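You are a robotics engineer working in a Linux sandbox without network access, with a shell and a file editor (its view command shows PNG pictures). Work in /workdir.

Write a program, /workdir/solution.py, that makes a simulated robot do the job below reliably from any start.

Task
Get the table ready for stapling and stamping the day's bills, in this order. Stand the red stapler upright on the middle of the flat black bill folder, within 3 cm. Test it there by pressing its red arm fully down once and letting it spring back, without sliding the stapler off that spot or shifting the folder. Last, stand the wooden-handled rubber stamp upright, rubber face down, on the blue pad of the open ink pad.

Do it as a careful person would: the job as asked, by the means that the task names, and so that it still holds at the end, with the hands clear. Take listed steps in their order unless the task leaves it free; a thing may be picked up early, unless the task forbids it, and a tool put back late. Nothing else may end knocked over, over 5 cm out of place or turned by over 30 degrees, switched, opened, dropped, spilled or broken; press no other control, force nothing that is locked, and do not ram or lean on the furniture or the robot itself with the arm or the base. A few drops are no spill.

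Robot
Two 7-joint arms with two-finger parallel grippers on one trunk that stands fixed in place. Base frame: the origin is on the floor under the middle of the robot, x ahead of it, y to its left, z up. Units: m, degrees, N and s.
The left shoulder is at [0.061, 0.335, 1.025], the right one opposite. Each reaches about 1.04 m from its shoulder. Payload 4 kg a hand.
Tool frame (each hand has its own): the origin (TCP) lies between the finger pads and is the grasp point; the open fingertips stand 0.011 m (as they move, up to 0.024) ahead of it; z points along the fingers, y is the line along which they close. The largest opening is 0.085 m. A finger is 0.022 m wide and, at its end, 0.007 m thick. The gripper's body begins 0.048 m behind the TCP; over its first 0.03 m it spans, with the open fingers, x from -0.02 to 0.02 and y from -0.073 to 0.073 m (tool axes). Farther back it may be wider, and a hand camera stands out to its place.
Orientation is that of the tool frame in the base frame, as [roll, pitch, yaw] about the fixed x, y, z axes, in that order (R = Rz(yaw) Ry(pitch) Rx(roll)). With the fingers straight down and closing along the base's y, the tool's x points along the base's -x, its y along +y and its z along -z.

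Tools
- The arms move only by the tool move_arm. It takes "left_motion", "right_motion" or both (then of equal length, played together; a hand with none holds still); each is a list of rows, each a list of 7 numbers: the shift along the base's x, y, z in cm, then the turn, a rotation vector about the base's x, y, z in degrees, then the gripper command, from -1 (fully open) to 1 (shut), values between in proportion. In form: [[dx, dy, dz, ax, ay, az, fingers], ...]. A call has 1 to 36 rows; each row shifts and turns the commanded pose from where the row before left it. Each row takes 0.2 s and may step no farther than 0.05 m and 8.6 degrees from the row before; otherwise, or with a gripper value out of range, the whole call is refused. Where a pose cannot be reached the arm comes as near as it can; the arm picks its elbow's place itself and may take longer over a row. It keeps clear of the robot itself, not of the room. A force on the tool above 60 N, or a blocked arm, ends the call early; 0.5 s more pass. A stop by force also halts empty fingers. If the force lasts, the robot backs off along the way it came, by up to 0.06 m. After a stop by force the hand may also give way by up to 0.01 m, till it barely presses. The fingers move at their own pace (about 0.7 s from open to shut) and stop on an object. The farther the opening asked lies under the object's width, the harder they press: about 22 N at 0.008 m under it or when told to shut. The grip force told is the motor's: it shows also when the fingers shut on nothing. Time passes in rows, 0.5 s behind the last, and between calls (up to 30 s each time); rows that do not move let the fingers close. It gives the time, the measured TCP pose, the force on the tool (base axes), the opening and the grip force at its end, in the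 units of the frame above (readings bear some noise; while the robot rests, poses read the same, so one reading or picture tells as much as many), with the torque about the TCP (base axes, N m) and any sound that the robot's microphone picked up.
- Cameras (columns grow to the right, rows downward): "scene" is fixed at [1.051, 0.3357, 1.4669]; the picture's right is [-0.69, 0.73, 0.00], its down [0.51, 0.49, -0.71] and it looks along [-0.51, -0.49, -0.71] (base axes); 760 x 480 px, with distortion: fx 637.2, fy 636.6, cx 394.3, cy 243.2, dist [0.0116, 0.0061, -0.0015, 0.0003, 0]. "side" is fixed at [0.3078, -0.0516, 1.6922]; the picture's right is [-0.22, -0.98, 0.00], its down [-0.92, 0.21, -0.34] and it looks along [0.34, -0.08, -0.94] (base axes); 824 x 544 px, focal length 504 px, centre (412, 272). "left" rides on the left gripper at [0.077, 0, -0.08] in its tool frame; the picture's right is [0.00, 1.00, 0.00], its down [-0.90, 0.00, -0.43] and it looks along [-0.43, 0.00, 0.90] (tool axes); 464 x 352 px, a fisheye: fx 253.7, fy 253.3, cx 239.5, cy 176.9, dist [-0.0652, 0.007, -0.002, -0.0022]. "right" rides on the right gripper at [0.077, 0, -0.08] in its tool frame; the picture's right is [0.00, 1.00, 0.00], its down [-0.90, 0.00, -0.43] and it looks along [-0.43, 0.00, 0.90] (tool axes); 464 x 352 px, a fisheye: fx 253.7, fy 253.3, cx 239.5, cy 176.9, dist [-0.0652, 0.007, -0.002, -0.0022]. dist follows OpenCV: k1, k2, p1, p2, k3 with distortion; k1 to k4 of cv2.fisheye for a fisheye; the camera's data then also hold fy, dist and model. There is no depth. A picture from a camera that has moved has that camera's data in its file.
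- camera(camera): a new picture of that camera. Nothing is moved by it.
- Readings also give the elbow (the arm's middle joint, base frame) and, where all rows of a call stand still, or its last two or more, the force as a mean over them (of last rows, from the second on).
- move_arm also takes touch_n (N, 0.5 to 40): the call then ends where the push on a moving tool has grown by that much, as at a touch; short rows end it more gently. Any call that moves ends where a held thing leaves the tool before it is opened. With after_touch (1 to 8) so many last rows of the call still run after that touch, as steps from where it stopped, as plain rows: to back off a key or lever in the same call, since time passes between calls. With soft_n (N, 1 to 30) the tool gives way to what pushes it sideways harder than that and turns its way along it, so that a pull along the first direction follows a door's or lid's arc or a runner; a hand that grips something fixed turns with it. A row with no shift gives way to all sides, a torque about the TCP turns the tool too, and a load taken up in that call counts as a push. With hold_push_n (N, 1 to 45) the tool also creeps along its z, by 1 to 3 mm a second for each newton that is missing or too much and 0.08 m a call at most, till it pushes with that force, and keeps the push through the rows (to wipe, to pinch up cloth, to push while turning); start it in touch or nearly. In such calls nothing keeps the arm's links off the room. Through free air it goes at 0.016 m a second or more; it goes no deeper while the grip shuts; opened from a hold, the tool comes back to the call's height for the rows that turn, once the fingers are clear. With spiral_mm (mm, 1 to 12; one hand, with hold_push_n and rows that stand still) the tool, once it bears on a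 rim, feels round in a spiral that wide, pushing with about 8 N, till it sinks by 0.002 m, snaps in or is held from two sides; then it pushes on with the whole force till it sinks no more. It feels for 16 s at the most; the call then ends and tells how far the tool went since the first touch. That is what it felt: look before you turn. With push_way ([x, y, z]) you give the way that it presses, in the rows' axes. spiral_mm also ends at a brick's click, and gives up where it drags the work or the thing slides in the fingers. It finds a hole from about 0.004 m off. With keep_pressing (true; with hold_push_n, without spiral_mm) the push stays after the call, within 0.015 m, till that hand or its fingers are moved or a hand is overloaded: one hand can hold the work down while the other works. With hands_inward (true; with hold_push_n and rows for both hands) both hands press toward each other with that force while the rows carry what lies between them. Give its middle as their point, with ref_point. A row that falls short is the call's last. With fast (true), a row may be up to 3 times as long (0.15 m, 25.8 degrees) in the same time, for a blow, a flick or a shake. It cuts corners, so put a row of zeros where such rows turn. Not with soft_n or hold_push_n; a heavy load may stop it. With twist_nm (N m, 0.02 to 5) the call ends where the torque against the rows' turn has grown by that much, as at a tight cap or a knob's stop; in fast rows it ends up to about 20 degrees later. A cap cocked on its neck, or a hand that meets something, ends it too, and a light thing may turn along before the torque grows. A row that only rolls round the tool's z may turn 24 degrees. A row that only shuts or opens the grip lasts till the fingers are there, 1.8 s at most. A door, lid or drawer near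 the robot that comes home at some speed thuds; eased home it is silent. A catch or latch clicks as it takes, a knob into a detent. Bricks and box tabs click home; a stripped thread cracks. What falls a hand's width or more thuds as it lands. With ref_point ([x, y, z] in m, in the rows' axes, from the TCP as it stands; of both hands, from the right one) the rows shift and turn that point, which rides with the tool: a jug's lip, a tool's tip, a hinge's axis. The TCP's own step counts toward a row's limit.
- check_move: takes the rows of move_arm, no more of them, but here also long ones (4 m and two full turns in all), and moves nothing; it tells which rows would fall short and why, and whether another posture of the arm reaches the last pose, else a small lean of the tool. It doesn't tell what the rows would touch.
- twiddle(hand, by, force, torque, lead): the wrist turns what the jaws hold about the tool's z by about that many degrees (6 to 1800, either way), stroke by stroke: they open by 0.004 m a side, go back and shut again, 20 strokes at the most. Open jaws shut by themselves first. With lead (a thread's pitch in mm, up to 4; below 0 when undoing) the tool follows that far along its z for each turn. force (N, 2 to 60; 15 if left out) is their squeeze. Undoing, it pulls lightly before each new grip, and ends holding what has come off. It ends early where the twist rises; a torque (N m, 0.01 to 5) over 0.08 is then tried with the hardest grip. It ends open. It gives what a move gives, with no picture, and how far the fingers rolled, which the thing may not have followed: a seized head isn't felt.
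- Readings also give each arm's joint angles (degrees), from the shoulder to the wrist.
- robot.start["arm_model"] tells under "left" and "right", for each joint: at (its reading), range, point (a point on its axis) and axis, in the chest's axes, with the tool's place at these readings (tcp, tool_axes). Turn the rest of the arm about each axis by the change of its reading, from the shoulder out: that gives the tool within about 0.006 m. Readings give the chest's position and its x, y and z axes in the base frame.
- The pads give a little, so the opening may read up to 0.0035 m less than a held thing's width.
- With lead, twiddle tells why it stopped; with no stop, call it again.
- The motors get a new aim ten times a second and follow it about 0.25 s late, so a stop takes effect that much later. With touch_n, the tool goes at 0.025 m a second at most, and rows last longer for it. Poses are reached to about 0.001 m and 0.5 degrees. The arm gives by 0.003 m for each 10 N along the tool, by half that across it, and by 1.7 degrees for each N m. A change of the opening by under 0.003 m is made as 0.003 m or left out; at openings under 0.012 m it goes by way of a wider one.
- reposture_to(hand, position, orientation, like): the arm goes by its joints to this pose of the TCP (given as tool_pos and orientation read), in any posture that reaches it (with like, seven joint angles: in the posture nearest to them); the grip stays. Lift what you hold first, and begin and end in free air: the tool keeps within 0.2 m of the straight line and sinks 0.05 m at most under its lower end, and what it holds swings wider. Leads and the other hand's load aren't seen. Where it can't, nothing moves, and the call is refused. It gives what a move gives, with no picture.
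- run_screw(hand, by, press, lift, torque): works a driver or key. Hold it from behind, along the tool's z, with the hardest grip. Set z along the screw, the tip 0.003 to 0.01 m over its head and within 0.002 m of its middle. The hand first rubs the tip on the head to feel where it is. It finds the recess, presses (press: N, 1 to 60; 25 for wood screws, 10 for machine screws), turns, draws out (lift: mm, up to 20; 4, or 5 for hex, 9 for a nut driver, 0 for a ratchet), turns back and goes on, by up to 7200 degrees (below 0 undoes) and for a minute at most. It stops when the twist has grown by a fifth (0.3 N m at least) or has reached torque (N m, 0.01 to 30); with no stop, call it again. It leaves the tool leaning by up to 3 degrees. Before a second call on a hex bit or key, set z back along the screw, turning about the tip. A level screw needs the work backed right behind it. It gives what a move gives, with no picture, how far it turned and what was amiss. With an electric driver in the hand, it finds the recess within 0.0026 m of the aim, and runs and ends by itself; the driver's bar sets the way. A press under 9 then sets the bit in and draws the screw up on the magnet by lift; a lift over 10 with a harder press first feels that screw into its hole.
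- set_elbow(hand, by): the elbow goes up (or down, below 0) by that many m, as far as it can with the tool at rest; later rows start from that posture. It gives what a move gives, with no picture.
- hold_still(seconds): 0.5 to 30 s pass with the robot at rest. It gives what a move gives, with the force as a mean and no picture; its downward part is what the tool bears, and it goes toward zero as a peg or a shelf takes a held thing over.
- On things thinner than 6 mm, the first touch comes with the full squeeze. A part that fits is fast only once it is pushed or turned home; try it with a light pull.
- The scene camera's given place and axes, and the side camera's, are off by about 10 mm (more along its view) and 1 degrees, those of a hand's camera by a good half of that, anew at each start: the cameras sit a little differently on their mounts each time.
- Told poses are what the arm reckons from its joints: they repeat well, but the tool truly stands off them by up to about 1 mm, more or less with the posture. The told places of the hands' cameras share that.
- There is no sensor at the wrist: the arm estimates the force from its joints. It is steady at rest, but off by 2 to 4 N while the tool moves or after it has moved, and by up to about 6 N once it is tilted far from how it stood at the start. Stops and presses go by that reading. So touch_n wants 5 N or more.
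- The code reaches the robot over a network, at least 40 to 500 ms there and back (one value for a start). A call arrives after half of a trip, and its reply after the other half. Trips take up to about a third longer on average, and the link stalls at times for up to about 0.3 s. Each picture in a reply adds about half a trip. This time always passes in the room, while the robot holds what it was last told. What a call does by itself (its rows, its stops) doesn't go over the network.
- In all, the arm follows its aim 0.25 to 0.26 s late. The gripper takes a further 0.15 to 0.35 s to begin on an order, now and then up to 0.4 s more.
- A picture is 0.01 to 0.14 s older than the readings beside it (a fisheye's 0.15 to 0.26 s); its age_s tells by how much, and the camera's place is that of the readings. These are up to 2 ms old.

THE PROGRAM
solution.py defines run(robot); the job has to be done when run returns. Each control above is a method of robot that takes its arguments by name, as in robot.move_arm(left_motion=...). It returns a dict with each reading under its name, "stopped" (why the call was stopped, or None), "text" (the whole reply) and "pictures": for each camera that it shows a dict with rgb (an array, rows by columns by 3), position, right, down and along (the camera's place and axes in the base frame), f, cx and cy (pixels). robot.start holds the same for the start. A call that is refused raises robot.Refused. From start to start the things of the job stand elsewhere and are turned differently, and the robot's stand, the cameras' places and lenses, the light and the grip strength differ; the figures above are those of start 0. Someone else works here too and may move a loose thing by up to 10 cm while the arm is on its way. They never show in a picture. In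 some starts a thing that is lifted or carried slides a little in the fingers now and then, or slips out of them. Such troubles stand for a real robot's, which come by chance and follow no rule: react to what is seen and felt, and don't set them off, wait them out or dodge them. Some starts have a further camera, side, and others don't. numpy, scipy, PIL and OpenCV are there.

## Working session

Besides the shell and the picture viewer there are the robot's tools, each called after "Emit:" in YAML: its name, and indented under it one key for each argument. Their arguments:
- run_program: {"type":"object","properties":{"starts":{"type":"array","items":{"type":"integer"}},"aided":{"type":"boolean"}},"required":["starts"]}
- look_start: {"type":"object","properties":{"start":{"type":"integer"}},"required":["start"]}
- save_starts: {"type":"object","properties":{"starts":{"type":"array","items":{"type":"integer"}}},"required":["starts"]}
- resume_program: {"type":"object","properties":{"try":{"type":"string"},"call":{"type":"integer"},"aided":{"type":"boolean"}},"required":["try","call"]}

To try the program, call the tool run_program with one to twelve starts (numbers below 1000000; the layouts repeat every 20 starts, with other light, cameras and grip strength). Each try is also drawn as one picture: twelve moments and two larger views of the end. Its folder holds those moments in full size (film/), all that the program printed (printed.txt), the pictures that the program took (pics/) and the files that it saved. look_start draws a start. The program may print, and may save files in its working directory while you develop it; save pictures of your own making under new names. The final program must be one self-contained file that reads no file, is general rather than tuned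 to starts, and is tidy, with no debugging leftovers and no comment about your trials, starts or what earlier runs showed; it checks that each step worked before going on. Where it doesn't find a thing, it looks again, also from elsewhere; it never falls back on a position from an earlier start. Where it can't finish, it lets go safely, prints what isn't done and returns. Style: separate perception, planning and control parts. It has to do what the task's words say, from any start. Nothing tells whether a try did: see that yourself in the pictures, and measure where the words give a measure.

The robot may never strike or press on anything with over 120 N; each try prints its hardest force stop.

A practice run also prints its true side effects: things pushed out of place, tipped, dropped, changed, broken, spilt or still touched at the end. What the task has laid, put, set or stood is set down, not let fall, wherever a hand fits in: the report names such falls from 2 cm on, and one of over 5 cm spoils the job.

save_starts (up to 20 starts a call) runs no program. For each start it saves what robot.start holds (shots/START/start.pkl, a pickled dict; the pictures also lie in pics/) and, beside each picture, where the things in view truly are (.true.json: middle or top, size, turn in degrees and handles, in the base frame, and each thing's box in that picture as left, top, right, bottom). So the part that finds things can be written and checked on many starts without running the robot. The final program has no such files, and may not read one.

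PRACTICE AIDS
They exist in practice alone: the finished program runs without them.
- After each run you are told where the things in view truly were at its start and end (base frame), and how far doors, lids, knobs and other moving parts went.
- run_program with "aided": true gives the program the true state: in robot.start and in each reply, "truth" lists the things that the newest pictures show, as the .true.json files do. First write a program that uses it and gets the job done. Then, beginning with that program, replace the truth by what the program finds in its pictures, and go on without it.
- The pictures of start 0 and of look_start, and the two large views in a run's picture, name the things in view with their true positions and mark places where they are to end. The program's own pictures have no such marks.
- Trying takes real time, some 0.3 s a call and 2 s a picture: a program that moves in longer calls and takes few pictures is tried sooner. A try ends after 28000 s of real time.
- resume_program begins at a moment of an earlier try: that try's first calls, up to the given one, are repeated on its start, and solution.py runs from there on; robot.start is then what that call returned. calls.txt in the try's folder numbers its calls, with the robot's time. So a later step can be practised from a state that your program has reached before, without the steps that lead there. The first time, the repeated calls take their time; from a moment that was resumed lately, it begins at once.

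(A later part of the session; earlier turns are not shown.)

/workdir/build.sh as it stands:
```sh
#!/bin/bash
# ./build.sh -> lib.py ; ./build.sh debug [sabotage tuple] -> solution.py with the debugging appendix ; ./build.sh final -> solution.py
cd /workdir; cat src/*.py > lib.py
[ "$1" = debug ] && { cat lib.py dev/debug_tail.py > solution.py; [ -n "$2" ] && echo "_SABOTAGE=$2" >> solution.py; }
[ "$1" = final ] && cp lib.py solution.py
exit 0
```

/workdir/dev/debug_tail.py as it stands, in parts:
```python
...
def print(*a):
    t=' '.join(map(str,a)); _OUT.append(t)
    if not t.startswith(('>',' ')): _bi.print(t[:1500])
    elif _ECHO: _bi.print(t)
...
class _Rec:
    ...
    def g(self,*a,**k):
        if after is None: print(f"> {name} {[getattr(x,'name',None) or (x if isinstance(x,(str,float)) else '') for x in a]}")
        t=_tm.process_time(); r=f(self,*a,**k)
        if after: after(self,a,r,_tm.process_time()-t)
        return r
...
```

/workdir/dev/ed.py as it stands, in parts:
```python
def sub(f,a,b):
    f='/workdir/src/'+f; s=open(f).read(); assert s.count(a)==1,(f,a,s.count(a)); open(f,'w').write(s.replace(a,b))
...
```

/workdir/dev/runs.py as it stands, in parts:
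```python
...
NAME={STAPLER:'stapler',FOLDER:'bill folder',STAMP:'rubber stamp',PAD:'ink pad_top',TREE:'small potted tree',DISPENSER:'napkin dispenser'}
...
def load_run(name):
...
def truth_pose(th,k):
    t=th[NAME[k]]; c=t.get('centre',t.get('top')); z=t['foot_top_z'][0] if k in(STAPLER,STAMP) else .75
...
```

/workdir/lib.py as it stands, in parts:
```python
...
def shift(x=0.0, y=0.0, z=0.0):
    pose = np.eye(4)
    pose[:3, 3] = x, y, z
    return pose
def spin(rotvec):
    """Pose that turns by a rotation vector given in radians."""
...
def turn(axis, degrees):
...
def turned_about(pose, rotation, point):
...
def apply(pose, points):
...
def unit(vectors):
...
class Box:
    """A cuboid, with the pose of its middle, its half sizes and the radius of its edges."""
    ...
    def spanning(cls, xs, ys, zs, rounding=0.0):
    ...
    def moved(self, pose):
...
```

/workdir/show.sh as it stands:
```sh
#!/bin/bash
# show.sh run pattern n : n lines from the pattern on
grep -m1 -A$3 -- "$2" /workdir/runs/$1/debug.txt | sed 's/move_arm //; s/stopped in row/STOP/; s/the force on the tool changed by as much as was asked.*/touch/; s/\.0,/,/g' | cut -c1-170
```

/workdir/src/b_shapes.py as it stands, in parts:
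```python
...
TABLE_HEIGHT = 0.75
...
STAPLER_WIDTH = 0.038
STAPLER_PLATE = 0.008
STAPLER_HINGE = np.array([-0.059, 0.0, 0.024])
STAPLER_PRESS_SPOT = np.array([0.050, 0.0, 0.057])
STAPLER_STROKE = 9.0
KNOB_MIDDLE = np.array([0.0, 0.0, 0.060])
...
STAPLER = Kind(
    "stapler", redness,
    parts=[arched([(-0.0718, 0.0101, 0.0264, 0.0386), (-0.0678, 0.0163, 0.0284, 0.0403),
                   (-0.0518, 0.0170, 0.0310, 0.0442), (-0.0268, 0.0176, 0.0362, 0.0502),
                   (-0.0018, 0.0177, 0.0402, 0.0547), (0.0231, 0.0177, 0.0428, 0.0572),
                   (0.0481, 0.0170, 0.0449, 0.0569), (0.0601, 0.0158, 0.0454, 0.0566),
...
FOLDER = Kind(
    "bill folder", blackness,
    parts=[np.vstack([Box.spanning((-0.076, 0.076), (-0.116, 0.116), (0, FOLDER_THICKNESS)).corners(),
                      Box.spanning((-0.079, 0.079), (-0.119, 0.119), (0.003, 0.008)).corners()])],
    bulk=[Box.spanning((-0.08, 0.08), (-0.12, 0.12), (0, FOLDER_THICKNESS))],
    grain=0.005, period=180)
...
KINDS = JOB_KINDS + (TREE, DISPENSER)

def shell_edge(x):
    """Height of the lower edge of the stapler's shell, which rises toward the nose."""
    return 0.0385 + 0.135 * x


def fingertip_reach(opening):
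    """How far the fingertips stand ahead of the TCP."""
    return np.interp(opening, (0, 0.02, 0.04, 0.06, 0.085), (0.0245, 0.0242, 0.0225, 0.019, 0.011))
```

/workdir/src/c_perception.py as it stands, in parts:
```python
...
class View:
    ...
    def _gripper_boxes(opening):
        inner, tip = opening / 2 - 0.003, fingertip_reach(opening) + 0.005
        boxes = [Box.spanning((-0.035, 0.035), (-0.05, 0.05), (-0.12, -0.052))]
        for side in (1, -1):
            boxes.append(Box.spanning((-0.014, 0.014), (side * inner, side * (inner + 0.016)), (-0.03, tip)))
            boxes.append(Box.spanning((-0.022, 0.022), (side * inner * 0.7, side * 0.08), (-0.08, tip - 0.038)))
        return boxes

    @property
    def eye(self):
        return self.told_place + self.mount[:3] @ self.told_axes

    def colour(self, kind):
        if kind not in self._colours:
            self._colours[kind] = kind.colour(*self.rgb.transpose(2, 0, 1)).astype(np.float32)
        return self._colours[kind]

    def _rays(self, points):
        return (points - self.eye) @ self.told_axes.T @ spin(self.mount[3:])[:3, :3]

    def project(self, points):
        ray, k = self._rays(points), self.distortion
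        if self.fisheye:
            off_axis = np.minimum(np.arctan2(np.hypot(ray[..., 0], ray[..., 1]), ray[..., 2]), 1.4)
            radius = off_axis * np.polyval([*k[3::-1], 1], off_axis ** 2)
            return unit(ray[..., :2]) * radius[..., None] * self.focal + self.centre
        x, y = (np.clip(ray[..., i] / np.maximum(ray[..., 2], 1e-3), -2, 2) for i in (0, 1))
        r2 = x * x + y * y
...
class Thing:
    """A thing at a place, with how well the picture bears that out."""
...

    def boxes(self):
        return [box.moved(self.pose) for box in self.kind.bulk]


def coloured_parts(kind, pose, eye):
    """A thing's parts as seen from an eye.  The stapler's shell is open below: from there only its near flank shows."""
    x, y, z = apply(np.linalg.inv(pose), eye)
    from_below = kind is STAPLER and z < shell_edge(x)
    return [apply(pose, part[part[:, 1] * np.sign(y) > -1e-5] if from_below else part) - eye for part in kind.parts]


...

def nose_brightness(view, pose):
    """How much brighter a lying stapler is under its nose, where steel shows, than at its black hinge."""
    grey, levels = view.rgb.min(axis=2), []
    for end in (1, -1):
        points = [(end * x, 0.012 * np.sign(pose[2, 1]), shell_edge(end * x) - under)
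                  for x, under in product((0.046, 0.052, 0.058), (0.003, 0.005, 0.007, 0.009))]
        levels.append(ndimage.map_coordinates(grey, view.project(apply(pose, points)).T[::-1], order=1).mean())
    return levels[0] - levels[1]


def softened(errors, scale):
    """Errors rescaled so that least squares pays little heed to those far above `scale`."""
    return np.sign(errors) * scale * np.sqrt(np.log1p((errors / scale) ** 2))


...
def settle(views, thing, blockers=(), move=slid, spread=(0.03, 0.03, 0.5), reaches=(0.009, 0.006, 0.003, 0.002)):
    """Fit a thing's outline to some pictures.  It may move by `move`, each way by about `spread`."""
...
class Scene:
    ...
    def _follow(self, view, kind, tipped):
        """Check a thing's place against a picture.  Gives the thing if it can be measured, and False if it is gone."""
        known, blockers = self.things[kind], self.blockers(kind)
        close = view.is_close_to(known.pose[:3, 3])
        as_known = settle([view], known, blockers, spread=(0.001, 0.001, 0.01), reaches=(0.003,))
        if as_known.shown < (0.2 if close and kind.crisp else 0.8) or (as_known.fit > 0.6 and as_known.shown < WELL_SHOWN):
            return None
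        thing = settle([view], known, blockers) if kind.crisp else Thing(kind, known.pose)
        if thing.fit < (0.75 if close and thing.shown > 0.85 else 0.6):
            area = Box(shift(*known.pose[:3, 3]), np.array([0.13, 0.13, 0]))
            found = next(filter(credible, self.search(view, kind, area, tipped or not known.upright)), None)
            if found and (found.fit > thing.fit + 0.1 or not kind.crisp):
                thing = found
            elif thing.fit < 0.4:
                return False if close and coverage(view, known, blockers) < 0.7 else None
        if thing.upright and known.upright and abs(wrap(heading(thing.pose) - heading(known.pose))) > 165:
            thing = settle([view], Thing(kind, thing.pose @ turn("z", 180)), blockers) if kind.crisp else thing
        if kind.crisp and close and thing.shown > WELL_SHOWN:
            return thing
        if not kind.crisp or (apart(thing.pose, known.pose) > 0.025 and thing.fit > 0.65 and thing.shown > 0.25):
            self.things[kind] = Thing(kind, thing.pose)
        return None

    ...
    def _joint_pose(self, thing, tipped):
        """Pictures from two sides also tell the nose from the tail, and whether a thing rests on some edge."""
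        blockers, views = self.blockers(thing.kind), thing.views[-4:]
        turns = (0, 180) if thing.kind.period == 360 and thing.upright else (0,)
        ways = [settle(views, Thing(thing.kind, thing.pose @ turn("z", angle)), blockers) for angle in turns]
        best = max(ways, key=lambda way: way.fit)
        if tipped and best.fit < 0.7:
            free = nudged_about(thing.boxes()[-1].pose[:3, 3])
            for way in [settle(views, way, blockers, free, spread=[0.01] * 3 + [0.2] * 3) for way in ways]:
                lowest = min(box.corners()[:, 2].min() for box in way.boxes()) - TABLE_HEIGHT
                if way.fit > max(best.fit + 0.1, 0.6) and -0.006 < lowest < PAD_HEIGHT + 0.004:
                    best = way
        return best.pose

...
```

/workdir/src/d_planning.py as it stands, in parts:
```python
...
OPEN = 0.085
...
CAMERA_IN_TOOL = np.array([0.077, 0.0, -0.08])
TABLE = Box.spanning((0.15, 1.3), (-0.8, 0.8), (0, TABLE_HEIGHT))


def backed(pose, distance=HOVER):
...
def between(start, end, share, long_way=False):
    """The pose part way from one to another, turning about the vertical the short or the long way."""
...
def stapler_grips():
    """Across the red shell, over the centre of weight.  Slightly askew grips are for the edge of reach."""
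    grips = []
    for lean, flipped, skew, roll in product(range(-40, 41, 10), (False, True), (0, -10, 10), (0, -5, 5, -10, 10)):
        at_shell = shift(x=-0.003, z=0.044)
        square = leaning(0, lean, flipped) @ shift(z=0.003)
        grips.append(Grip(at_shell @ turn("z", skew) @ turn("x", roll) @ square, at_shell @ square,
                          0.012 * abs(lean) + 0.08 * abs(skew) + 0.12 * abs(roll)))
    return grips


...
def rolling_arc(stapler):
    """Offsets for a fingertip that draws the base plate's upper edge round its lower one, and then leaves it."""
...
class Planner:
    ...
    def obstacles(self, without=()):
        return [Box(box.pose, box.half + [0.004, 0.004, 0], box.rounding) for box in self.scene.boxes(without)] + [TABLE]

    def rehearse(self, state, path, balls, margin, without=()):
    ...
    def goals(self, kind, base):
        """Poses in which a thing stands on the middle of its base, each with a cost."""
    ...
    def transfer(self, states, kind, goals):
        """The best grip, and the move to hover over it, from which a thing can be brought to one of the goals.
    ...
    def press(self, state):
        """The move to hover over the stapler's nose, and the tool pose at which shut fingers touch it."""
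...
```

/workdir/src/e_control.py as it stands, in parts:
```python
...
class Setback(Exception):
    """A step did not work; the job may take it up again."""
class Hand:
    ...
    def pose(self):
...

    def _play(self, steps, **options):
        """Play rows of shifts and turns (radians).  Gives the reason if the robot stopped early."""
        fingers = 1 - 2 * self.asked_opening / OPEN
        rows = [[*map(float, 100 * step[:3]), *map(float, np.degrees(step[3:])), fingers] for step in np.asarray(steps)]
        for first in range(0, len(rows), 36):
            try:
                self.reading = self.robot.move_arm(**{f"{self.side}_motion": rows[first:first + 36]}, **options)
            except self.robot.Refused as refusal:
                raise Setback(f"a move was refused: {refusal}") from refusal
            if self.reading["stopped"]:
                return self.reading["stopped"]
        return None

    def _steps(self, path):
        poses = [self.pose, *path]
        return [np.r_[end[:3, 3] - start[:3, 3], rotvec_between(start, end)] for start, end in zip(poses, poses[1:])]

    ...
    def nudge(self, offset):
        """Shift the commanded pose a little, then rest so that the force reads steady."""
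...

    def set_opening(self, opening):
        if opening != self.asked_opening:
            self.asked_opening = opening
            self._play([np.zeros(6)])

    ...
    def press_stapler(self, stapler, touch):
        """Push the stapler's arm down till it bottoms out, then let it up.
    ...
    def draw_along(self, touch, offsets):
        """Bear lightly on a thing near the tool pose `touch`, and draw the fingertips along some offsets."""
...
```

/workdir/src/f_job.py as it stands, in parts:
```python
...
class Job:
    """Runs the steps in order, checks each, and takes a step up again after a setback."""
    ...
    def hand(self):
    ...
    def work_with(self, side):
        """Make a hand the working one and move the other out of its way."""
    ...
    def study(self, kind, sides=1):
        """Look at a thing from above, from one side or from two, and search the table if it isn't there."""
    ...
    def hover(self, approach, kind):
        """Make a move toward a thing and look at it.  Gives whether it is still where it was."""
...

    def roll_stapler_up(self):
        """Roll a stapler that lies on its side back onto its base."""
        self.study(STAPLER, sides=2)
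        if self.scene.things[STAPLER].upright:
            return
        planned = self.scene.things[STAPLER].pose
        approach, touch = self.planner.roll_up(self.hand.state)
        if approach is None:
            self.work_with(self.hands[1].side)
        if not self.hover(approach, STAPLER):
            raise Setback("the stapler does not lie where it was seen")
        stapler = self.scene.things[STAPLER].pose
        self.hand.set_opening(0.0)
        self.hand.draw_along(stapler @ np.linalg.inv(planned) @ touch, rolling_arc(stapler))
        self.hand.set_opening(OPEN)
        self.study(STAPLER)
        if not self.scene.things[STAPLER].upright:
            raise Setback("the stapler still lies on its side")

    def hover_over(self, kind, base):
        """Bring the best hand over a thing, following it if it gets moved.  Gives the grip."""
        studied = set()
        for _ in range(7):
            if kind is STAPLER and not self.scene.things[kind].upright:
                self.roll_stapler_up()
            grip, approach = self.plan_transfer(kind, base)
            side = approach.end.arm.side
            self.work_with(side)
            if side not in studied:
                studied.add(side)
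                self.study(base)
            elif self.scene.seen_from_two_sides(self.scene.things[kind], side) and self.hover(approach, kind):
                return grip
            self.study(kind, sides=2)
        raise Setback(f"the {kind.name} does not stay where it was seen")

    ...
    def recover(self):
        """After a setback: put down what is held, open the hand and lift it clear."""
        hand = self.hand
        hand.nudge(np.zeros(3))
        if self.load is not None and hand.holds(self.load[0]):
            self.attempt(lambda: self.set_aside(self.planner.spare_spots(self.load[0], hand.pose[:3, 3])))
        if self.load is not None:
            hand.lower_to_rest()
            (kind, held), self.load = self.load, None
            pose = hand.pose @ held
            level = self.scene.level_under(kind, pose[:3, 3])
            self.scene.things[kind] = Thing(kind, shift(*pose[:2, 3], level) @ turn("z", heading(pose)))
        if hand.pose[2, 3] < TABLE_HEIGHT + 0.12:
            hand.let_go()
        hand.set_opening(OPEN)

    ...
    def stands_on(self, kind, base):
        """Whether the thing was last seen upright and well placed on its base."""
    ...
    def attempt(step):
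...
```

View /workdir/my/m.png

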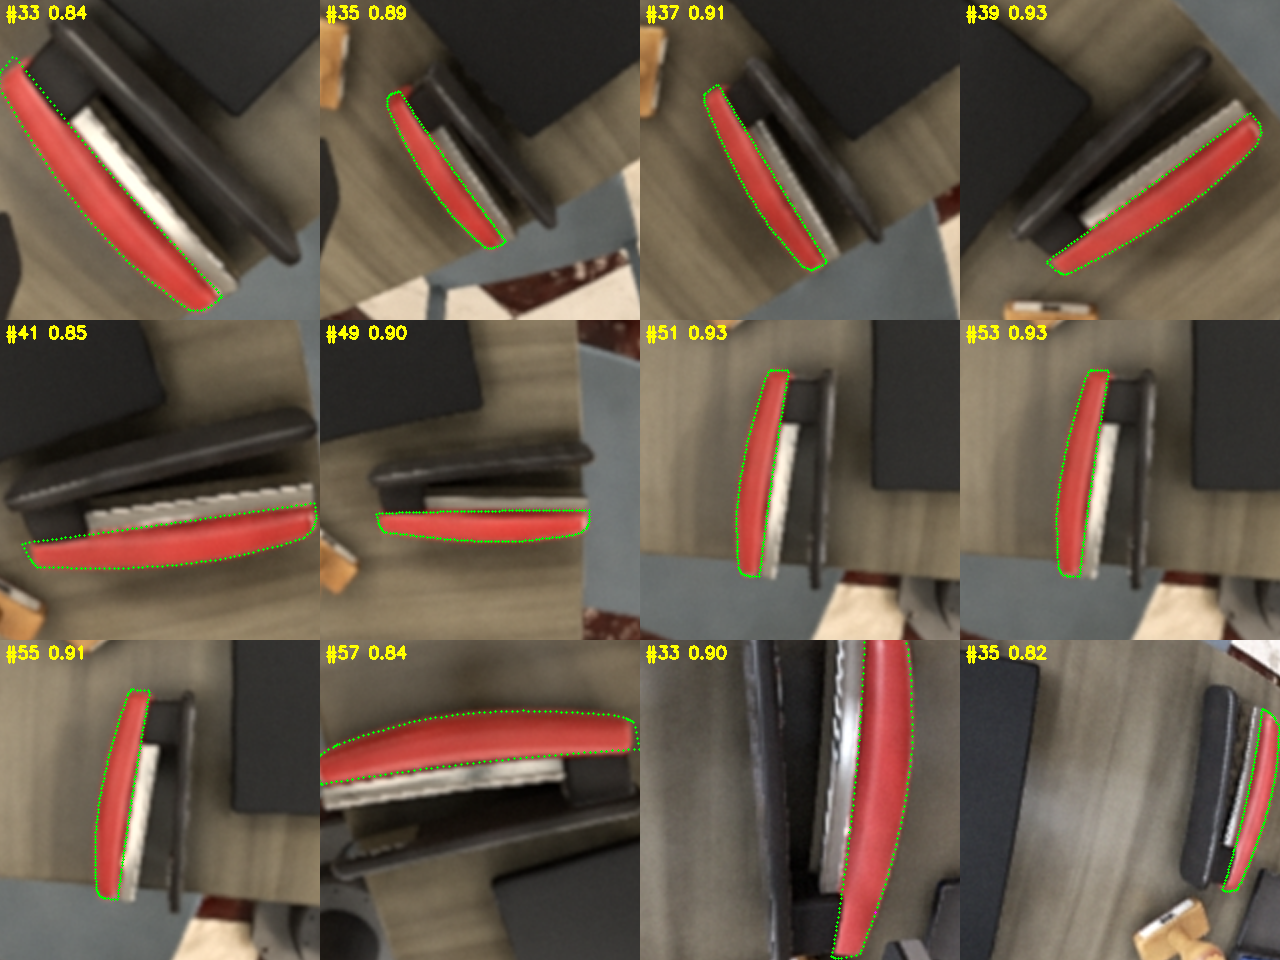

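```bash
cd /workdir && export OMP_NUM_THREADS=1 OPENBLAS_NUM_THREADS=1 && python - <<'EOF'
import sys; sys.path.insert(0,'dev')
from ed import *
between('c_perception.py','def nose_brightness(','def softened(','')
between('b_shapes.py','def shell_edge(x):','def fingertip_reach(','')
sub('b_shapes.py','''STAPLER_PLATE = 0.008
''','''STAPLER_PLATE = 0.008
SHELL_MIDDLE = np.array([0.0, 0.0, 0.04])
SHELL_UP = unit(np.array([-0.12, 0.0, 1.0]))       # the stapler's red shell rises toward its nose
''')
sub('c_perception.py','''    x, y, z = apply(np.linalg.inv(pose), eye)
    from_below = kind is STAPLER and z < shell_edge(x)
    return [apply(pose, part[part[:, 1] * np.sign(y) > -1e-5] if from_below else part) - eye for part in kind.parts]
''','''    ray = apply(np.linalg.inv(pose), eye) - SHELL_MIDDLE
    from_below = kind is STAPLER and ray @ SHELL_UP < 0
    return [apply(pose, part[part[:, 1] * np.sign(ray[1]) > -1e-5] if from_below else part) - eye for part in kind.parts]
''')
sub('c_perception.py','''    def boxes(self):
        return [box.moved(self.pose) for box in self.kind.bulk]
''','''    @property
    def lying(self):
        return self.pose[2, 2] < np.cos(np.radians(55))

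    def boxes(self):
        return [box.moved(self.pose) for box in self.kind.bulk]

    def end_for_end(self):
        """The thing turned round so that its outline stays about where it is."""
        axis = SHELL_UP if self.kind is STAPLER and self.lying else np.array([0.0, 0.0, 1.0])
        return Thing(self.kind, self.pose @ turned_about(np.eye(4), spin(np.pi * axis), SHELL_MIDDLE))
''')
sub('c_perception.py','''settle([view], Thing(kind, thing.pose @ turn("z", 180)), blockers)''','''settle([view], thing.end_for_end(), blockers)''')
sub('c_perception.py','''        turns = (0, 180) if thing.kind.period == 360 and thing.upright else (0,)
        ways = [settle(views, Thing(thing.kind, thing.pose @ turn("z", angle)), blockers) for angle in turns]
''','''        ways = [thing, thing.end_for_end()] if thing.kind is STAPLER else [thing]
        ways = [settle(views, way, blockers) for way in ways]
''')
sub('d_planning.py','''TABLE = Box.spanning((0.15, 1.3), (-0.8, 0.8), (0, TABLE_HEIGHT))
''','''TABLE = Box.spanning((0.15, 1.3), (-0.8, 0.8), (0, TABLE_HEIGHT))
MAST = Box.spanning((-0.1, -0.02), (-0.03, 0.03), (0, 1.8))
''')
sub('d_planning.py','''        return [Box(box.pose, box.half + [0.004, 0.004, 0], box.rounding) for box in self.scene.boxes(without)] + [TABLE]
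''','''        things = [Box(box.pose, box.half + [0.004, 0.004, 0], box.rounding) for box in self.scene.boxes(without)]
        return things + [MAST, TABLE]
''')
sub('d_planning.py','''(0, -10, 10), (0, -5, 5, -10, 10)):''','''(0, -10, 10), (0, -5, 5, -10, 10, -20, 20)):''')
sub('d_planning.py','''Slightly askew grips are for the edge of reach.''','''Askew grips are for tight spots and the edge of reach.''')

between('e_control.py','''    def _play(self, steps, **options):''','''    def _steps(self, path):''','''    def _call(self, control, **arguments):
        try:
            self.reading = control(**arguments)
        except self.robot.Refused as refusal:
            raise Setback(f"a move was refused: {refusal}") from refusal

    def _play(self, steps, **options):
        """Play rows of shifts and turns (radians).  Gives the reason if the robot stopped early."""
        fingers = 1 - 2 * self.asked_opening / OPEN
        rows = [[*map(float, 100 * step[:3]), *map(float, np.degrees(step[3:])), fingers] for step in np.asarray(steps)]
        for first in range(0, len(rows), 36):
            self._call(self.robot.move_arm, **{f"{self.side}_motion": rows[first:first + 36]}, **options)
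            if self.reading["stopped"]:
                return self.reading["stopped"]
        return None

''')
sub('e_control.py','''    def set_opening(self, opening):''','''    def raise_elbow(self):
        """Swing the elbow up, away from the table and the trunk, while the tool rests."""
        self._call(self.robot.set_elbow, hand=self.side, by=0.3)

    def set_opening(self, opening):''')

between('f_job.py','''    def roll_stapler_up(self):''','''    def hover_over(self''','''    def point_at_stapler(self, plan):
        """Hover over the stapler with shut fingers, as `plan` has it.  Gives the tool pose at which they will touch it."""
        if plan(self.hand.state)[0] is None and plan(self.hands[1].state)[0] is not None:
            self.work_with(self.hands[1].side)
            self.study(STAPLER, sides=2)
        planned = self.scene.things[STAPLER].pose
        approach, touch = plan(self.hand.state)
        if not self.hover(approach, STAPLER):
            raise Setback("the stapler is not where it was seen")
        self.hand.set_opening(0.0)
        return self.scene.things[STAPLER].pose @ np.linalg.inv(planned) @ touch

    def roll_stapler_up(self):
        """Roll a stapler that lies on its side back onto its base."""
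        self.study(STAPLER, sides=2)
        if self.scene.things[STAPLER].lying:
            touch = self.point_at_stapler(self.planner.roll_up)
            self.hand.draw_along(touch, rolling_arc(self.scene.things[STAPLER].pose))
            self.hand.set_opening(OPEN)
            self.study(STAPLER)
        if self.scene.things[STAPLER].lying:
            raise Setback("the stapler still lies on its side")

''')
sub('f_job.py','''if kind is STAPLER and not self.scene.things[kind].upright:''','''if kind is STAPLER and self.scene.things[kind].lying:''')
sub('f_job.py','''        hand.nudge(np.zeros(3))
        if self.load''','''        self.attempt(hand.raise_elbow)
        if self.load''')
between('f_job.py','''        planned = self.scene.things[STAPLER].pose
        approach, touch = self.planner.press(''','''        self.hand.set_opening(OPEN)
        if not 0.75''','''        touch = self.point_at_stapler(self.planner.press)
        if not self.stands_on(STAPLER, FOLDER):
            raise Setback("the stapler has left the middle of the folder")
        share = self.hand.press_stapler(self.scene.things[STAPLER].pose, touch)
''')
EOF
./build.sh; cat > my/t10.py <<'EOF'
import sys; sys.path.insert(0,'dev')
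from runs import *
import time
for run,T,n in (('012_start37',shift(.408,-.045,.762)@turn('z',96)@turn('x',36),58),('012_start37',shift(.408,-.045,.764)@turn('z',96)@turn('x',48),58),('012_start21',shift(.558,.018,.758)@turn('z',133)@turn('x',24),64)):
    L=load_run(run)
    class Fake: start=L[0][2]
    j=Job(Fake); P=j.planner; th={}
    for m,kw,r in L[:n]:
        for x in r.get('truth') or []: th[x['name']+('_top' if 'top' in x else '')]=x
    for h in j.hands: h.reading=L[n][2]
    for k in KINDS:
        if NAME[k] in th: j.scene.things[k]=Thing(k,truth_pose(th,k),fit=1); k.crisp and j.scene._placings.append(j.scene.things[k])
    j.scene.things[STAPLER]=Thing(STAPLER,T); print(apply(T,[0,0,.016]),th['stapler']['centre'])
    t=time.time(); g,a=P.transfer([h.state for h in j.hands],STAPLER,P.goals(STAPLER,FOLDER)); print(g and (g.cost,np.round((T@g.reach)[:3,2],2),a.end.arm.side),time.time()-t)
EOF
python my/t10.py
```

```text
[ 0.41735304 -0.04401696  0.77494427] [0.417, -0.044, 0.773]
(0.12, array([-0.56, -0.23, -0.8 ]), 'left') 0.6394762992858887
[ 0.41982518 -0.04375712  0.77470609] [0.417, -0.044, 0.773]
(1.3199999999999998, array([-0.58, -0.24, -0.78]), 'left') 2.4390110969543457
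[0.56275949 0.0224383  0.77261673] [0.563, 0.022, 0.772]
(0.12, array([-0.17, -0.4 , -0.9 ]), 'left') 0.49521970748901367
```

```bash
cd /workdir && ./build.sh debug "('stapler','stamp')" && python -c "import solution"
```

```text
(no output)
```

Emit:
run_program:
  starts: [21,33,37,38,20,23,26,27,32,35]
  aided: true

```text
start 21: the program ran to its end; ended at 374 s after 189 calls; force stops 0; side effects: none; picture: runs/013_start21/film.png
truly, at the start (base frame, m): stapler middle [0.684, 0.093, 0.766], turned -45.0 degrees; bill folder middle [0.589, -0.129, 0.756], turned -131.0 degrees; stapler arm middle [0.685, 0.092, 0.791], turned to -0.0 degrees (shut 0.0, open 9.0); rubber stamp middle [0.704, -0.022, 0.789], turned -92.0 degrees; ink pad top [0.892, 0.053, 0.764], turned 144.0 degrees; napkin dispenser middle [0.826, -0.154, 0.817], turned -149.0 degrees
truly, at the end (base frame, m): stapler middle [0.591, -0.13, 0.778], turned -56.0 degrees; bill folder middle [0.59, -0.131, 0.756], turned -131.0 degrees; stapler arm middle [0.591, -0.131, 0.803], turned to -0.0 degrees (shut 0.0, open 9.0); rubber stamp middle [0.891, 0.052, 0.803], turned -36.0 degrees; ink pad top [0.892, 0.053, 0.764], turned 144.0 degrees
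truly, parts that move: stapler arm turns from 0 (shut) to 9 (open) degrees: -0 at the start, -0 to 9 on the way, -0 at the end
SABOTAGE stapler -65
Setback: sabotage.
Setback: the fingertips did not meet the thing where it was seen.
SABOTAGE stamp -50
Setback: sabotage.
Setback: the stamp can't be found.
Setback: the stamp is not between the fingers.
The job is done.

start 33: the program ran to its end; ended at 255 s after 129 calls; force stops 0; side effects: none; picture: runs/013_start33/film.png
truly, at the start (base frame, m): stapler middle [0.6, 0.066, 0.766], turned -90.0 degrees; bill folder middle [0.375, -0.024, 0.756], turned -176.0 degrees; stapler arm middle [0.6, 0.065, 0.791], turned to -0.0 degrees (shut 0.0, open 9.0); rubber stamp middle [0.614, -0.074, 0.789], turned -147.0 degrees; ink pad top [0.72, -0.088, 0.764], turned 180.0 degrees; napkin dispenser middle [0.525, -0.209, 0.817], turned 166.0 degrees; small potted tree middle [0.565, -0.329, 0.892], turned -180.0 degrees; ink pad middle [0.72, -0.124, 0.758], turned 180.0 degrees
truly, at the end (base frame, m): stapler middle [0.372, -0.023, 0.778], turned -86.0 degrees; bill folder middle [0.373, -0.025, 0.756], turned -176.0 degrees; stapler arm middle [0.372, -0.024, 0.803], turned to -0.0 degrees (shut 0.0, open 9.0); rubber stamp middle [0.72, -0.086, 0.803], turned -6.0 degrees; ink pad top [0.72, -0.088, 0.764], turned 180.0 degrees; small potted tree middle [0.565, -0.329, 0.892], turned -180.0 degrees; napkin dispenser middle [0.525, -0.209, 0.817], turned 166.0 degrees
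truly, parts that move: stapler arm turns from 0 (shut) to 9 (open) degrees: -0 at the start, -0 to 9 on the way, -0 at the end
SABOTAGE stapler 35
Setback: sabotage.
SABOTAGE stamp -50
Setback: sabotage.
The job is done.

start 37: the program ran to its end; ended at 273 s after 126 calls; force stops 0; side effects: none; picture: runs/013_start37/film.png
truly, at the start (base frame, m): stapler middle [0.55, 0.038, 0.766], turned -90.0 degrees; bill folder middle [0.325, -0.052, 0.756], turned -176.0 degrees; stapler arm middle [0.55, 0.036, 0.791], turned to -0.0 degrees (shut 0.0, open 9.0); rubber stamp middle [0.657, -0.003, 0.789], turned 4.0 degrees; ink pad top [0.651, -0.157, 0.764], turned 153.0 degrees; small potted tree middle [0.515, -0.357, 0.892], turned 180.0 degrees; napkin dispenser middle [0.475, -0.237, 0.817], turned 166.0 degrees; ink pad middle [0.635, -0.189, 0.758], turned 153.0 degrees
truly, at the end (base frame, m): stapler middle [0.325, -0.053, 0.778], turned -86.0 degrees; bill folder middle [0.325, -0.053, 0.756], turned -176.0 degrees; stapler arm middle [0.325, -0.055, 0.803], turned to -0.0 degrees (shut 0.0, open 9.0); rubber stamp middle [0.647, -0.156, 0.803], turned -27.0 degrees; ink pad top [0.651, -0.157, 0.764], turned 154.0 degrees; small potted tree middle [0.515, -0.357, 0.892], turned 180.0 degrees; napkin dispenser middle [0.475, -0.237, 0.817], turned 166.0 degrees
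truly, parts that move: stapler arm turns from 0 (shut) to 9 (open) degrees: -0 at the start, -0 to 9 on the way, -0 at the end
SABOTAGE stapler 58
Setback: sabotage.
SABOTAGE stamp -50
Setback: sabotage.
The job is done.

start 38: the program ran to its end; ended at 285 s after 147 calls; force stops 0; side effects: none; picture: runs/013_start38/film.png
truly, at the start (base frame, m): stapler middle [0.637, 0.04, 0.766], turned -90.0 degrees; bill folder middle [0.412, -0.05, 0.756], turned -176.0 degrees; stapler arm middle [0.637, 0.038, 0.791], turned to -0.0 degrees (shut 0.0, open 9.0); rubber stamp middle [0.635, -0.081, 0.789], turned -135.0 degrees; ink pad top [0.77, -0.117, 0.764], turned 2.0 degrees; napkin dispenser middle [0.562, -0.235, 0.817], turned 166.0 degrees; small potted tree middle [0.602, -0.355, 0.892], turned 180.0 degrees
truly, at the end (base frame, m): stapler middle [0.416, -0.05, 0.778], turned -87.0 degrees; bill folder middle [0.413, -0.051, 0.756], turned -176.0 degrees; stapler arm middle [0.416, -0.051, 0.803], turned to -0.0 degrees (shut 0.0, open 9.0); rubber stamp middle [0.77, -0.116, 0.803], turned -177.0 degrees; ink pad top [0.77, -0.117, 0.764], turned 2.0 degrees; small potted tree middle [0.602, -0.355, 0.892], turned 180.0 degrees; napkin dispenser middle [0.562, -0.235, 0.817], turned 166.0 degrees
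truly, parts that move: stapler arm turns from 0 (shut) to 9 (open) degrees: -0 at the start, -0 to 9 on the way, -0 at the end
SABOTAGE stapler -72
Setback: sabotage.
SABOTAGE stamp 0
Setback: sabotage.
The job is done.

start 20: the program ran to its end; ended at 338 s after 155 calls; force stops 0; side effects: stamp tipped; folder was pushed out of place; rubber stamp was let fall 4 cm into its place; picture: runs/013_start20/film.png
truly, at the start (base frame, m): stapler middle [0.731, -0.01, 0.766], turned -90.0 degrees; bill folder middle [0.506, -0.1, 0.756], turned -176.0 degrees; stapler arm middle [0.731, -0.012, 0.791], turned to -0.0 degrees (shut 0.0, open 9.0); rubber stamp middle [0.746, -0.123, 0.789], turned -171.0 degrees; ink pad top [0.903, -0.138, 0.764], turned 93.0 degrees; napkin dispenser middle [0.656, -0.285, 0.817], turned 166.0 degrees; small potted tree middle [0.696, -0.405, 0.892], turned 180.0 degrees
truly, at the end (base frame, m): stapler middle [0.435, -0.127, 0.778], turned -88.0 degrees; bill folder middle [0.435, -0.128, 0.756], turned -178.0 degrees; stapler arm middle [0.435, -0.128, 0.803], turned to -0.0 degrees (shut 0.0, open 9.0); rubber stamp middle [0.779, -0.117, 0.767], turned -94.0 degrees; ink pad top [0.901, -0.137, 0.764], turned 92.0 degrees; small potted tree middle [0.696, -0.405, 0.892], turned 180.0 degrees; napkin dispenser middle [0.656, -0.285, 0.817], turned 166.0 degrees
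truly, parts that move: stapler arm turns from 0 (shut) to 9 (open) degrees: -0 at the start, -0 to 9 on the way, -0 at the end
SABOTAGE stapler -72
Setback: sabotage.
Setback: the stapler still lies on its side.
SABOTAGE stamp 0
Setback: sabotage.
Setback: no hand can reach the stamp.
Setback: no hand can reach the stamp.
Setback: no hand can reach the stamp.
Setback: no hand can reach the stamp.
Setback: no hand can reach the stamp.
Setback: no hand can reach the stamp.
Not done: standing the stamp on the ink pad.

start 23: the program ran to its end; ended at 274 s after 151 calls; force stops 0; side effects: stamp tipped; stamp on the floor; picture: runs/013_start23/film.png
truly, at the start (base frame, m): stapler middle [0.55, 0.004, 0.766], turned -90.0 degrees; bill folder middle [0.378, -0.112, 0.756], turned 91.0 degrees; stapler arm middle [0.55, 0.002, 0.791], turned to -0.0 degrees (shut 0.0, open 9.0); rubber stamp middle [0.748, -0.083, 0.789], turned -18.0 degrees; ink pad top [0.652, -0.168, 0.764], turned -179.0 degrees; napkin dispenser middle [0.475, -0.271, 0.817], turned 166.0 degrees; small potted tree middle [0.515, -0.391, 0.892], turned 180.0 degrees; ink pad middle [0.653, -0.204, 0.758], turned -179.0 degrees
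truly, at the end (base frame, m): stapler middle [0.377, -0.112, 0.778], turned -105.0 degrees; bill folder middle [0.378, -0.113, 0.756], turned 91.0 degrees; stapler arm middle [0.377, -0.114, 0.803], turned to -0.0 degrees (shut 0.0, open 9.0); ink pad top [0.652, -0.168, 0.764], turned -179.0 degrees; small potted tree middle [0.515, -0.391, 0.892], turned 180.0 degrees; napkin dispenser middle [0.475, -0.271, 0.817], turned 166.0 degrees
truly, parts that move: stapler arm turns from 0 (shut) to 9 (open) degrees: -0 at the start, -0 to 9 on the way, -0 at the end
SABOTAGE stapler 35
Setback: sabotage.
SABOTAGE stamp 50
Setback: sabotage.
Setback: the stamp can't be found.
Setback: the stamp can't be found.
Setback: the stamp can't be found.
Setback: the stamp can't be found.
Setback: the stamp can't be found.
Setback: the stamp can't be found.
Not done: standing the stamp on the ink pad.

start 26: the program ran to its end; ended at 344 s after 149 calls; force stops 0; side effects: none; picture: runs/013_start26/film.png
truly, at the start (base frame, m): stapler middle [0.67, 0.09, 0.766], turned -45.0 degrees; bill folder middle [0.596, -0.201, 0.756], turned 50.0 degrees; stapler arm middle [0.671, 0.089, 0.791], turned to -0.0 degrees (shut 0.0, open 9.0); rubber stamp middle [0.655, -0.008, 0.789], turned -85.0 degrees; ink pad top [0.863, 0.066, 0.764], turned -135.0 degrees; napkin dispenser middle [0.811, -0.158, 0.817], turned -149.0 degrees; small potted tree middle [0.924, -0.214, 0.892], turned -135.0 degrees
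truly, at the end (base frame, m): stapler middle [0.596, -0.201, 0.778], turned -40.0 degrees; bill folder middle [0.597, -0.202, 0.756], turned 50.0 degrees; stapler arm middle [0.597, -0.202, 0.803], turned to -0.0 degrees (shut 0.0, open 9.0); rubber stamp middle [0.864, 0.068, 0.803], turned -134.0 degrees; ink pad top [0.863, 0.066, 0.764], turned -135.0 degrees
truly, parts that move: stapler arm turns from 0 (shut) to 9 (open) degrees: -0 at the start, -0 to 9 on the way, -0 at the end
SABOTAGE stapler -72
Setback: sabotage.
SABOTAGE stamp -35
Setback: the left hand did not finish a move: stopped in row 8 (left hand): the held thing left the tool; the commanded pose is now the measured one.
The job is done.

start 27: the program ran to its end; ended at 312 s after 148 calls; force stops 0; side effects: stamp tipped; picture: runs/013_start27/film.png
truly, at the start (base frame, m): stapler middle [0.55, 0.053, 0.766], turned -90.0 degrees; bill folder middle [0.325, -0.037, 0.756], turned -176.0 degrees; stapler arm middle [0.55, 0.051, 0.791], turned to -0.0 degrees (shut 0.0, open 9.0); rubber stamp middle [0.467, -0.032, 0.789], turned 107.0 degrees; ink pad top [0.624, -0.2, 0.764], turned 2.0 degrees; small potted tree middle [0.515, -0.342, 0.892], turned 180.0 degrees; napkin dispenser middle [0.475, -0.222, 0.817], turned 166.0 degrees; ink pad middle [0.623, -0.165, 0.758], turned 2.0 degrees
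truly, at the end (base frame, m): stapler middle [0.316, -0.048, 0.778], turned -37.0 degrees; bill folder middle [0.324, -0.041, 0.756], turned -176.0 degrees; stapler arm middle [0.318, -0.049, 0.803], turned to -0.0 degrees (shut 0.0, open 9.0); rubber stamp middle [0.592, -0.169, 0.777], turned -169.0 degrees; ink pad top [0.624, -0.201, 0.764], turned 2.0 degrees; small potted tree middle [0.515, -0.342, 0.892], turned 180.0 degrees; napkin dispenser middle [0.475, -0.222, 0.817], turned 166.0 degrees
truly, parts that move: stapler arm turns from 0 (shut) to 9 (open) degrees: -0 at the start, -0 to 9 on the way, -0 at the end
SABOTAGE stapler 72
Setback: sabotage.
Setback: the stapler still lies on its side.
SABOTAGE stamp 50
Setback: sabotage.
Setback: no hand can reach the stamp.
Setback: no hand can reach the stamp.
Setback: no hand can reach the stamp.
Setback: no hand can reach the stamp.
Setback: no hand can reach the stamp.
Setback: no hand can reach the stamp.
Not done: standing the stamp on the ink pad.

start 32: the program ran to its end; ended at 290 s after 154 calls; force stops 0; side effects: none; picture: runs/013_start32/film.png
truly, at the start (base frame, m): stapler middle [0.607, 0.04, 0.766], turned -90.0 degrees; bill folder middle [0.382, -0.05, 0.756], turned -176.0 degrees; stapler arm middle [0.607, 0.039, 0.791], turned to -0.0 degrees (shut 0.0, open 9.0); rubber stamp middle [0.687, -0.033, 0.789], turned -33.0 degrees; ink pad top [0.726, -0.211, 0.764], turned 86.0 degrees; small potted tree middle [0.572, -0.355, 0.892], turned -180.0 degrees; napkin dispenser middle [0.532, -0.235, 0.817], turned 166.0 degrees; ink pad middle [0.69, -0.209, 0.758], turned 86.0 degrees
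truly, at the end (base frame, m): stapler middle [0.385, -0.049, 0.778], turned -100.0 degrees; bill folder middle [0.381, -0.05, 0.756], turned -176.0 degrees; stapler arm middle [0.384, -0.051, 0.803], turned to -0.0 degrees (shut 0.0, open 9.0); rubber stamp middle [0.726, -0.211, 0.803], turned -94.0 degrees; ink pad top [0.726, -0.212, 0.764], turned 86.0 degrees; small potted tree middle [0.572, -0.355, 0.892], turned -180.0 degrees; napkin dispenser middle [0.532, -0.235, 0.817], turned 166.0 degrees
truly, parts that move: stapler arm turns from 0 (shut) to 9 (open) degrees: -0 at the start, -0 to 9 on the way, -0 at the end
SABOTAGE stapler 35
Setback: sabotage.
Setback: the fingertips did not meet the thing where it was seen.
SABOTAGE stamp -35
Setback: sabotage.
The job is done.

start 35: the program ran to its end; ended at 280 s after 135 calls; force stops 0; side effects: none; picture: runs/013_start35/film.png
truly, at the start (base frame, m): stapler middle [0.6, 0.067, 0.766], turned -90.0 degrees; bill folder middle [0.375, -0.023, 0.756], turned -176.0 degrees; stapler arm middle [0.6, 0.065, 0.791], turned to -0.0 degrees (shut 0.0, open 9.0); rubber stamp middle [0.824, -0.026, 0.789], turned -90.0 degrees; ink pad top [0.72, -0.087, 0.764], turned 180.0 degrees; napkin dispenser middle [0.525, -0.208, 0.817], turned 166.0 degrees; small potted tree middle [0.565, -0.328, 0.892], turned 180.0 degrees; ink pad middle [0.72, -0.123, 0.758], turned 180.0 degrees
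truly, at the end (base frame, m): stapler middle [0.37, -0.024, 0.778], turned -86.0 degrees; bill folder middle [0.376, -0.023, 0.756], turned -176.0 degrees; stapler arm middle [0.37, -0.025, 0.803], turned to -0.0 degrees (shut 0.0, open 9.0); rubber stamp middle [0.72, -0.087, 0.803], turned 180.0 degrees; ink pad top [0.72, -0.087, 0.764], turned 180.0 degrees; small potted tree middle [0.565, -0.328, 0.892], turned 180.0 degrees; napkin dispenser middle [0.525, -0.208, 0.817], turned 166.0 degrees
truly, parts that move: stapler arm turns from 0 (shut) to 9 (open) degrees: -0 at the start, -0 to 9 on the way, -0 at the end
SABOTAGE stapler -50
Setback: sabotage.
SABOTAGE stamp -35
Setback: sabotage.
The job is done.
```

```bash
cd /workdir && for s in 20 27; do echo == $s; ./show.sh 013_start$s "SABOTAGE stapler" 130 | grep  "stapler@\|touch_n\|n26\|Setback\|GONE\|roll_st" | cut -c1-150 | head -24; done;  for s in 21 32; do echo == $s;  grep -B14 -A8 "did not meet" runs/013_start$s/debug.txt | grep  "stapler@\|touch_n\|n26\|Setback\|GONE\|roll_st" | cut -c1-150; done
```

```text
== 20
Setback: sabotage.
      GONE stapler
      stapler@(0.595,-0.058,0.770) h95 tilt92 fit0.91 sh1.00 m0.70 ERR(1,-1,0)/-0 ttilt91
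> roll_stapler_up []
      stapler@(0.595,-0.057,0.770) h95 tilt92 fit0.88 sh1.00 m0.70 ERR(1,-1,0)/-0 ttilt91
      stapler@(0.594,-0.058,0.770) h95 tilt92 fit0.87 sh1.00 m0.70 ERR(0,-2,0)/-0 ttilt91
      stapler@(0.594,-0.058,0.770) h95 tilt92 fit0.85 sh1.00 m0.70 ERR(0,-1,0)/-0 ttilt91
  #43 t96.4 left n27 {'touch_n': 6.0} pos[0.5997, -0.0563, 0.8117] rpy[180, -0, -175.0] F[-1.5, 0.7, 1.3] w0.0000 g27 STOP 27 (left hand): touch
  #44 t98.1 left n6 {'touch_n': 6.0} pos[0.6005, -0.0573, 0.8118] rpy[-180, 0, -175.0] F[-0.9, -0.7, 0.3] w0.0000 g27 STOP 5 (left hand): touch
  #45 t104.0 left n26  pos[0.5393, -0.0623, 0.7995] rpy[-180, 0, -175.0] F[-1.4, -1.3, 0.9] w0.0000 g27  
      stapler@(0.605,-0.056,0.770) h98 tilt92 fit0.87 sh1.00 m0.70 ERR(1,-1,0)/0 ttilt91
Setback: the stapler still lies on its side.
      stapler@(0.604,-0.057,0.770) h98 tilt92 fit0.83 sh1.00 m0.70 ERR(-0,-2,0)/0 ttilt91
> roll_stapler_up []
      stapler@(0.604,-0.057,0.770) h98 tilt92 fit0.89 sh1.00 m0.70 ERR(0,-2,0)/0 ttilt91
      stapler@(0.605,-0.056,0.770) h98 tilt92 fit0.88 sh1.00 m0.70 ERR(1,-1,0)/0 ttilt91
      stapler@(0.606,-0.056,0.770) h98 tilt92 fit0.84 sh1.00 m0.70 ERR(2,-1,0)/0 ttilt91
  #59 t136.1 left n27 {'touch_n': 6.0} pos[0.6102, -0.05, 0.8121] rpy[170, 0, 8.0] F[-1.2, -1.9, 1.2] w0.0000 g27 STOP 27 (left hand): touch
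  #60 t137.7 left n6 {'touch_n': 6.0} pos[0.6105, -0.0501, 0.8121] rpy[170, 0, 8.0] F[-1.2, -1.9, 0.4] w0.0000 g27 STOP 5 (left hand): touch
  #61 t143.7 left n26  pos[0.5502, -0.0587, 0.7992] rpy[170, -0, 8.0] F[0.7, -0.7, 0.1] w0.0000 g27  
      stapler@(0.589,-0.057,0.750) h96 tilt0 fit0.94 sh1.00 m0.82 ERR(-1,-1,0)/-0 ttilt0
      stapler@(0.590,-0.057,0.750) h96 tilt0 fit0.94 sh1.00 m0.82 ERR(-0,-1,0)/0 ttilt0
      stapler@(0.590,-0.057,0.750) h96 tilt0 fit0.97 sh1.00 m0.82 ERR(-0,-1,0)/-0 ttilt0
      stapler@(0.590,-0.058,0.750) h96 tilt0 fit0.91 sh1.00 m0.82 ERR(0,-2,0)/0 ttilt0
== 27
Setback: sabotage.
      stapler@(0.405,0.062,0.770) h-8 tilt92 fit0.59 sh1.00 m0.80 ERR(-5,-5,-10)/-159 ttilt86
> roll_stapler_up []
      stapler@(0.407,0.064,0.770) h-12 tilt92 fit0.78 sh1.00 m0.80 ERR(-3,-3,-10)/-163 ttilt86
      stapler@(0.409,0.061,0.770) h157 tilt92 fit0.72 sh1.00 m0.77 ERR(-4,-5,-10)/6 ttilt86
      stapler@(0.413,0.064,0.778) h152 tilt93 fit0.84 sh1.00 m0.77 ERR(-2,-1,-2)/1 ttilt86
      stapler@(0.413,0.063,0.778) h152 tilt93 fit0.60 sh1.00 m0.77 ERR(-1,-2,-2)/1 ttilt86
  #43 t93.5 left n27 {'touch_n': 6.0} pos[0.4126, 0.057, 0.8216] rpy[180, 0, -118.0] F[-0.6, -0.5, 1.9] w0.0000 g24 STOP 27 (left hand): touch
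  #44 t94.9 left n7 {'touch_n': 6.0} pos[0.4126, 0.0569, 0.8216] rpy[180, 0, -118.0] F[-0.3, -0.9, 1.5] w0.0000 g24 STOP 4 (left hand): touch
  #45 t100.7 left n26  pos[0.4417, 0.1108, 0.8091] rpy[180, 0, -118.0] F[-0.1, -0.9, -0.1] w0.0000 g24  
      stapler@(0.430,0.102,0.770) h150 tilt92 fit0.93 sh1.00 m0.89 ERR(-0,1,0)/0 ttilt91
Setback: the stapler still lies on its side.
      stapler@(0.429,0.102,0.770) h150 tilt92 fit0.92 sh1.00 m0.89 ERR(-1,1,0)/0 ttilt91
> roll_stapler_up []
      stapler@(0.429,0.102,0.770) h150 tilt92 fit0.91 sh1.00 m0.89 ERR(-1,1,0)/0 ttilt91
      stapler@(0.431,0.101,0.770) h150 tilt92 fit0.91 sh1.00 m0.89 ERR(0,-0,0)/0 ttilt91
      stapler@(0.433,0.100,0.770) h150 tilt92 fit0.74 sh1.00 m0.89 ERR(3,-1,0)/-0 ttilt91
  #59 t130.6 left n27 {'touch_n': 6.0} pos[0.4352, 0.1057, 0.8121] rpy[-180, -0, 59.0] F[0, -0.1, 2.1] w0.0000 g24 STOP 26 (left hand): touch
  #60 t132.0 left n6 {'touch_n': 6.0} pos[0.4353, 0.1058, 0.8121] rpy[-180, -0, 59.0] F[0.3, 0.1, 1.9] w0.0000 g25 STOP 4 (left hand): touch
  #61 t137.8 left n26  pos[0.4041, 0.053, 0.7996] rpy[180, 0, 59.0] F[1.5, -0.4, 0.3] w0.0000 g24  
      stapler@(0.429,0.099,0.750) h147 tilt0 fit0.90 sh1.00 m0.87 ERR(5,8,-6)/-3 ttilt23
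      stapler@(0.430,0.100,0.750) h147 tilt0 fit0.90 sh1.00 m0.87 ERR(6,9,-6)/-3 ttilt23
      stapler@(0.430,0.100,0.750) h148 tilt0 fit0.85 sh1.00 m0.87 ERR(6,9,-6)/-2 ttilt23
      stapler@(0.430,0.100,0.750) h147 tilt0 fit0.81 sh1.00 m0.87 ERR(6,9,-6)/-3 ttilt23
== 21
      stapler@(0.585,0.021,0.770) h117 tilt92 fit0.93 sh1.00 m0.75 ERR(1,0,0)/-0 ttilt91
      stapler@(0.584,0.021,0.770) h117 tilt92 fit0.89 sh1.00 m0.75 ERR(1,-0,0)/-0 ttilt91
  #41 t85.9 move_arm left n27 {'touch_n': 6.0} pos[0.5895, 0.0237, 0.8046] rpy[-180.0, -0.0, -154.0] F[-0.8, -0.1, -0.3] w0.0000 g24  
Setback: the fingertips did not meet the thing where it was seen.
== 32
      stapler@(0.491,-0.009,0.770) h87 tilt92 fit0.90 sh1.00 m0.80 ERR(0,-1,0)/-0 ttilt91
      stapler@(0.491,-0.009,0.770) h86 tilt92 fit0.86 sh1.00 m0.80 ERR(0,-2,0)/-1 ttilt91
  #41 t79.6 move_arm left n27 {'touch_n': 6.0} pos[0.4981, -0.0089, 0.804] rpy[180.0, 0.0, -4.0] F[0.2, -0.1, 0.6] w0.0000 g25  
Setback: the fingertips did not meet the thing where it was seen.
```

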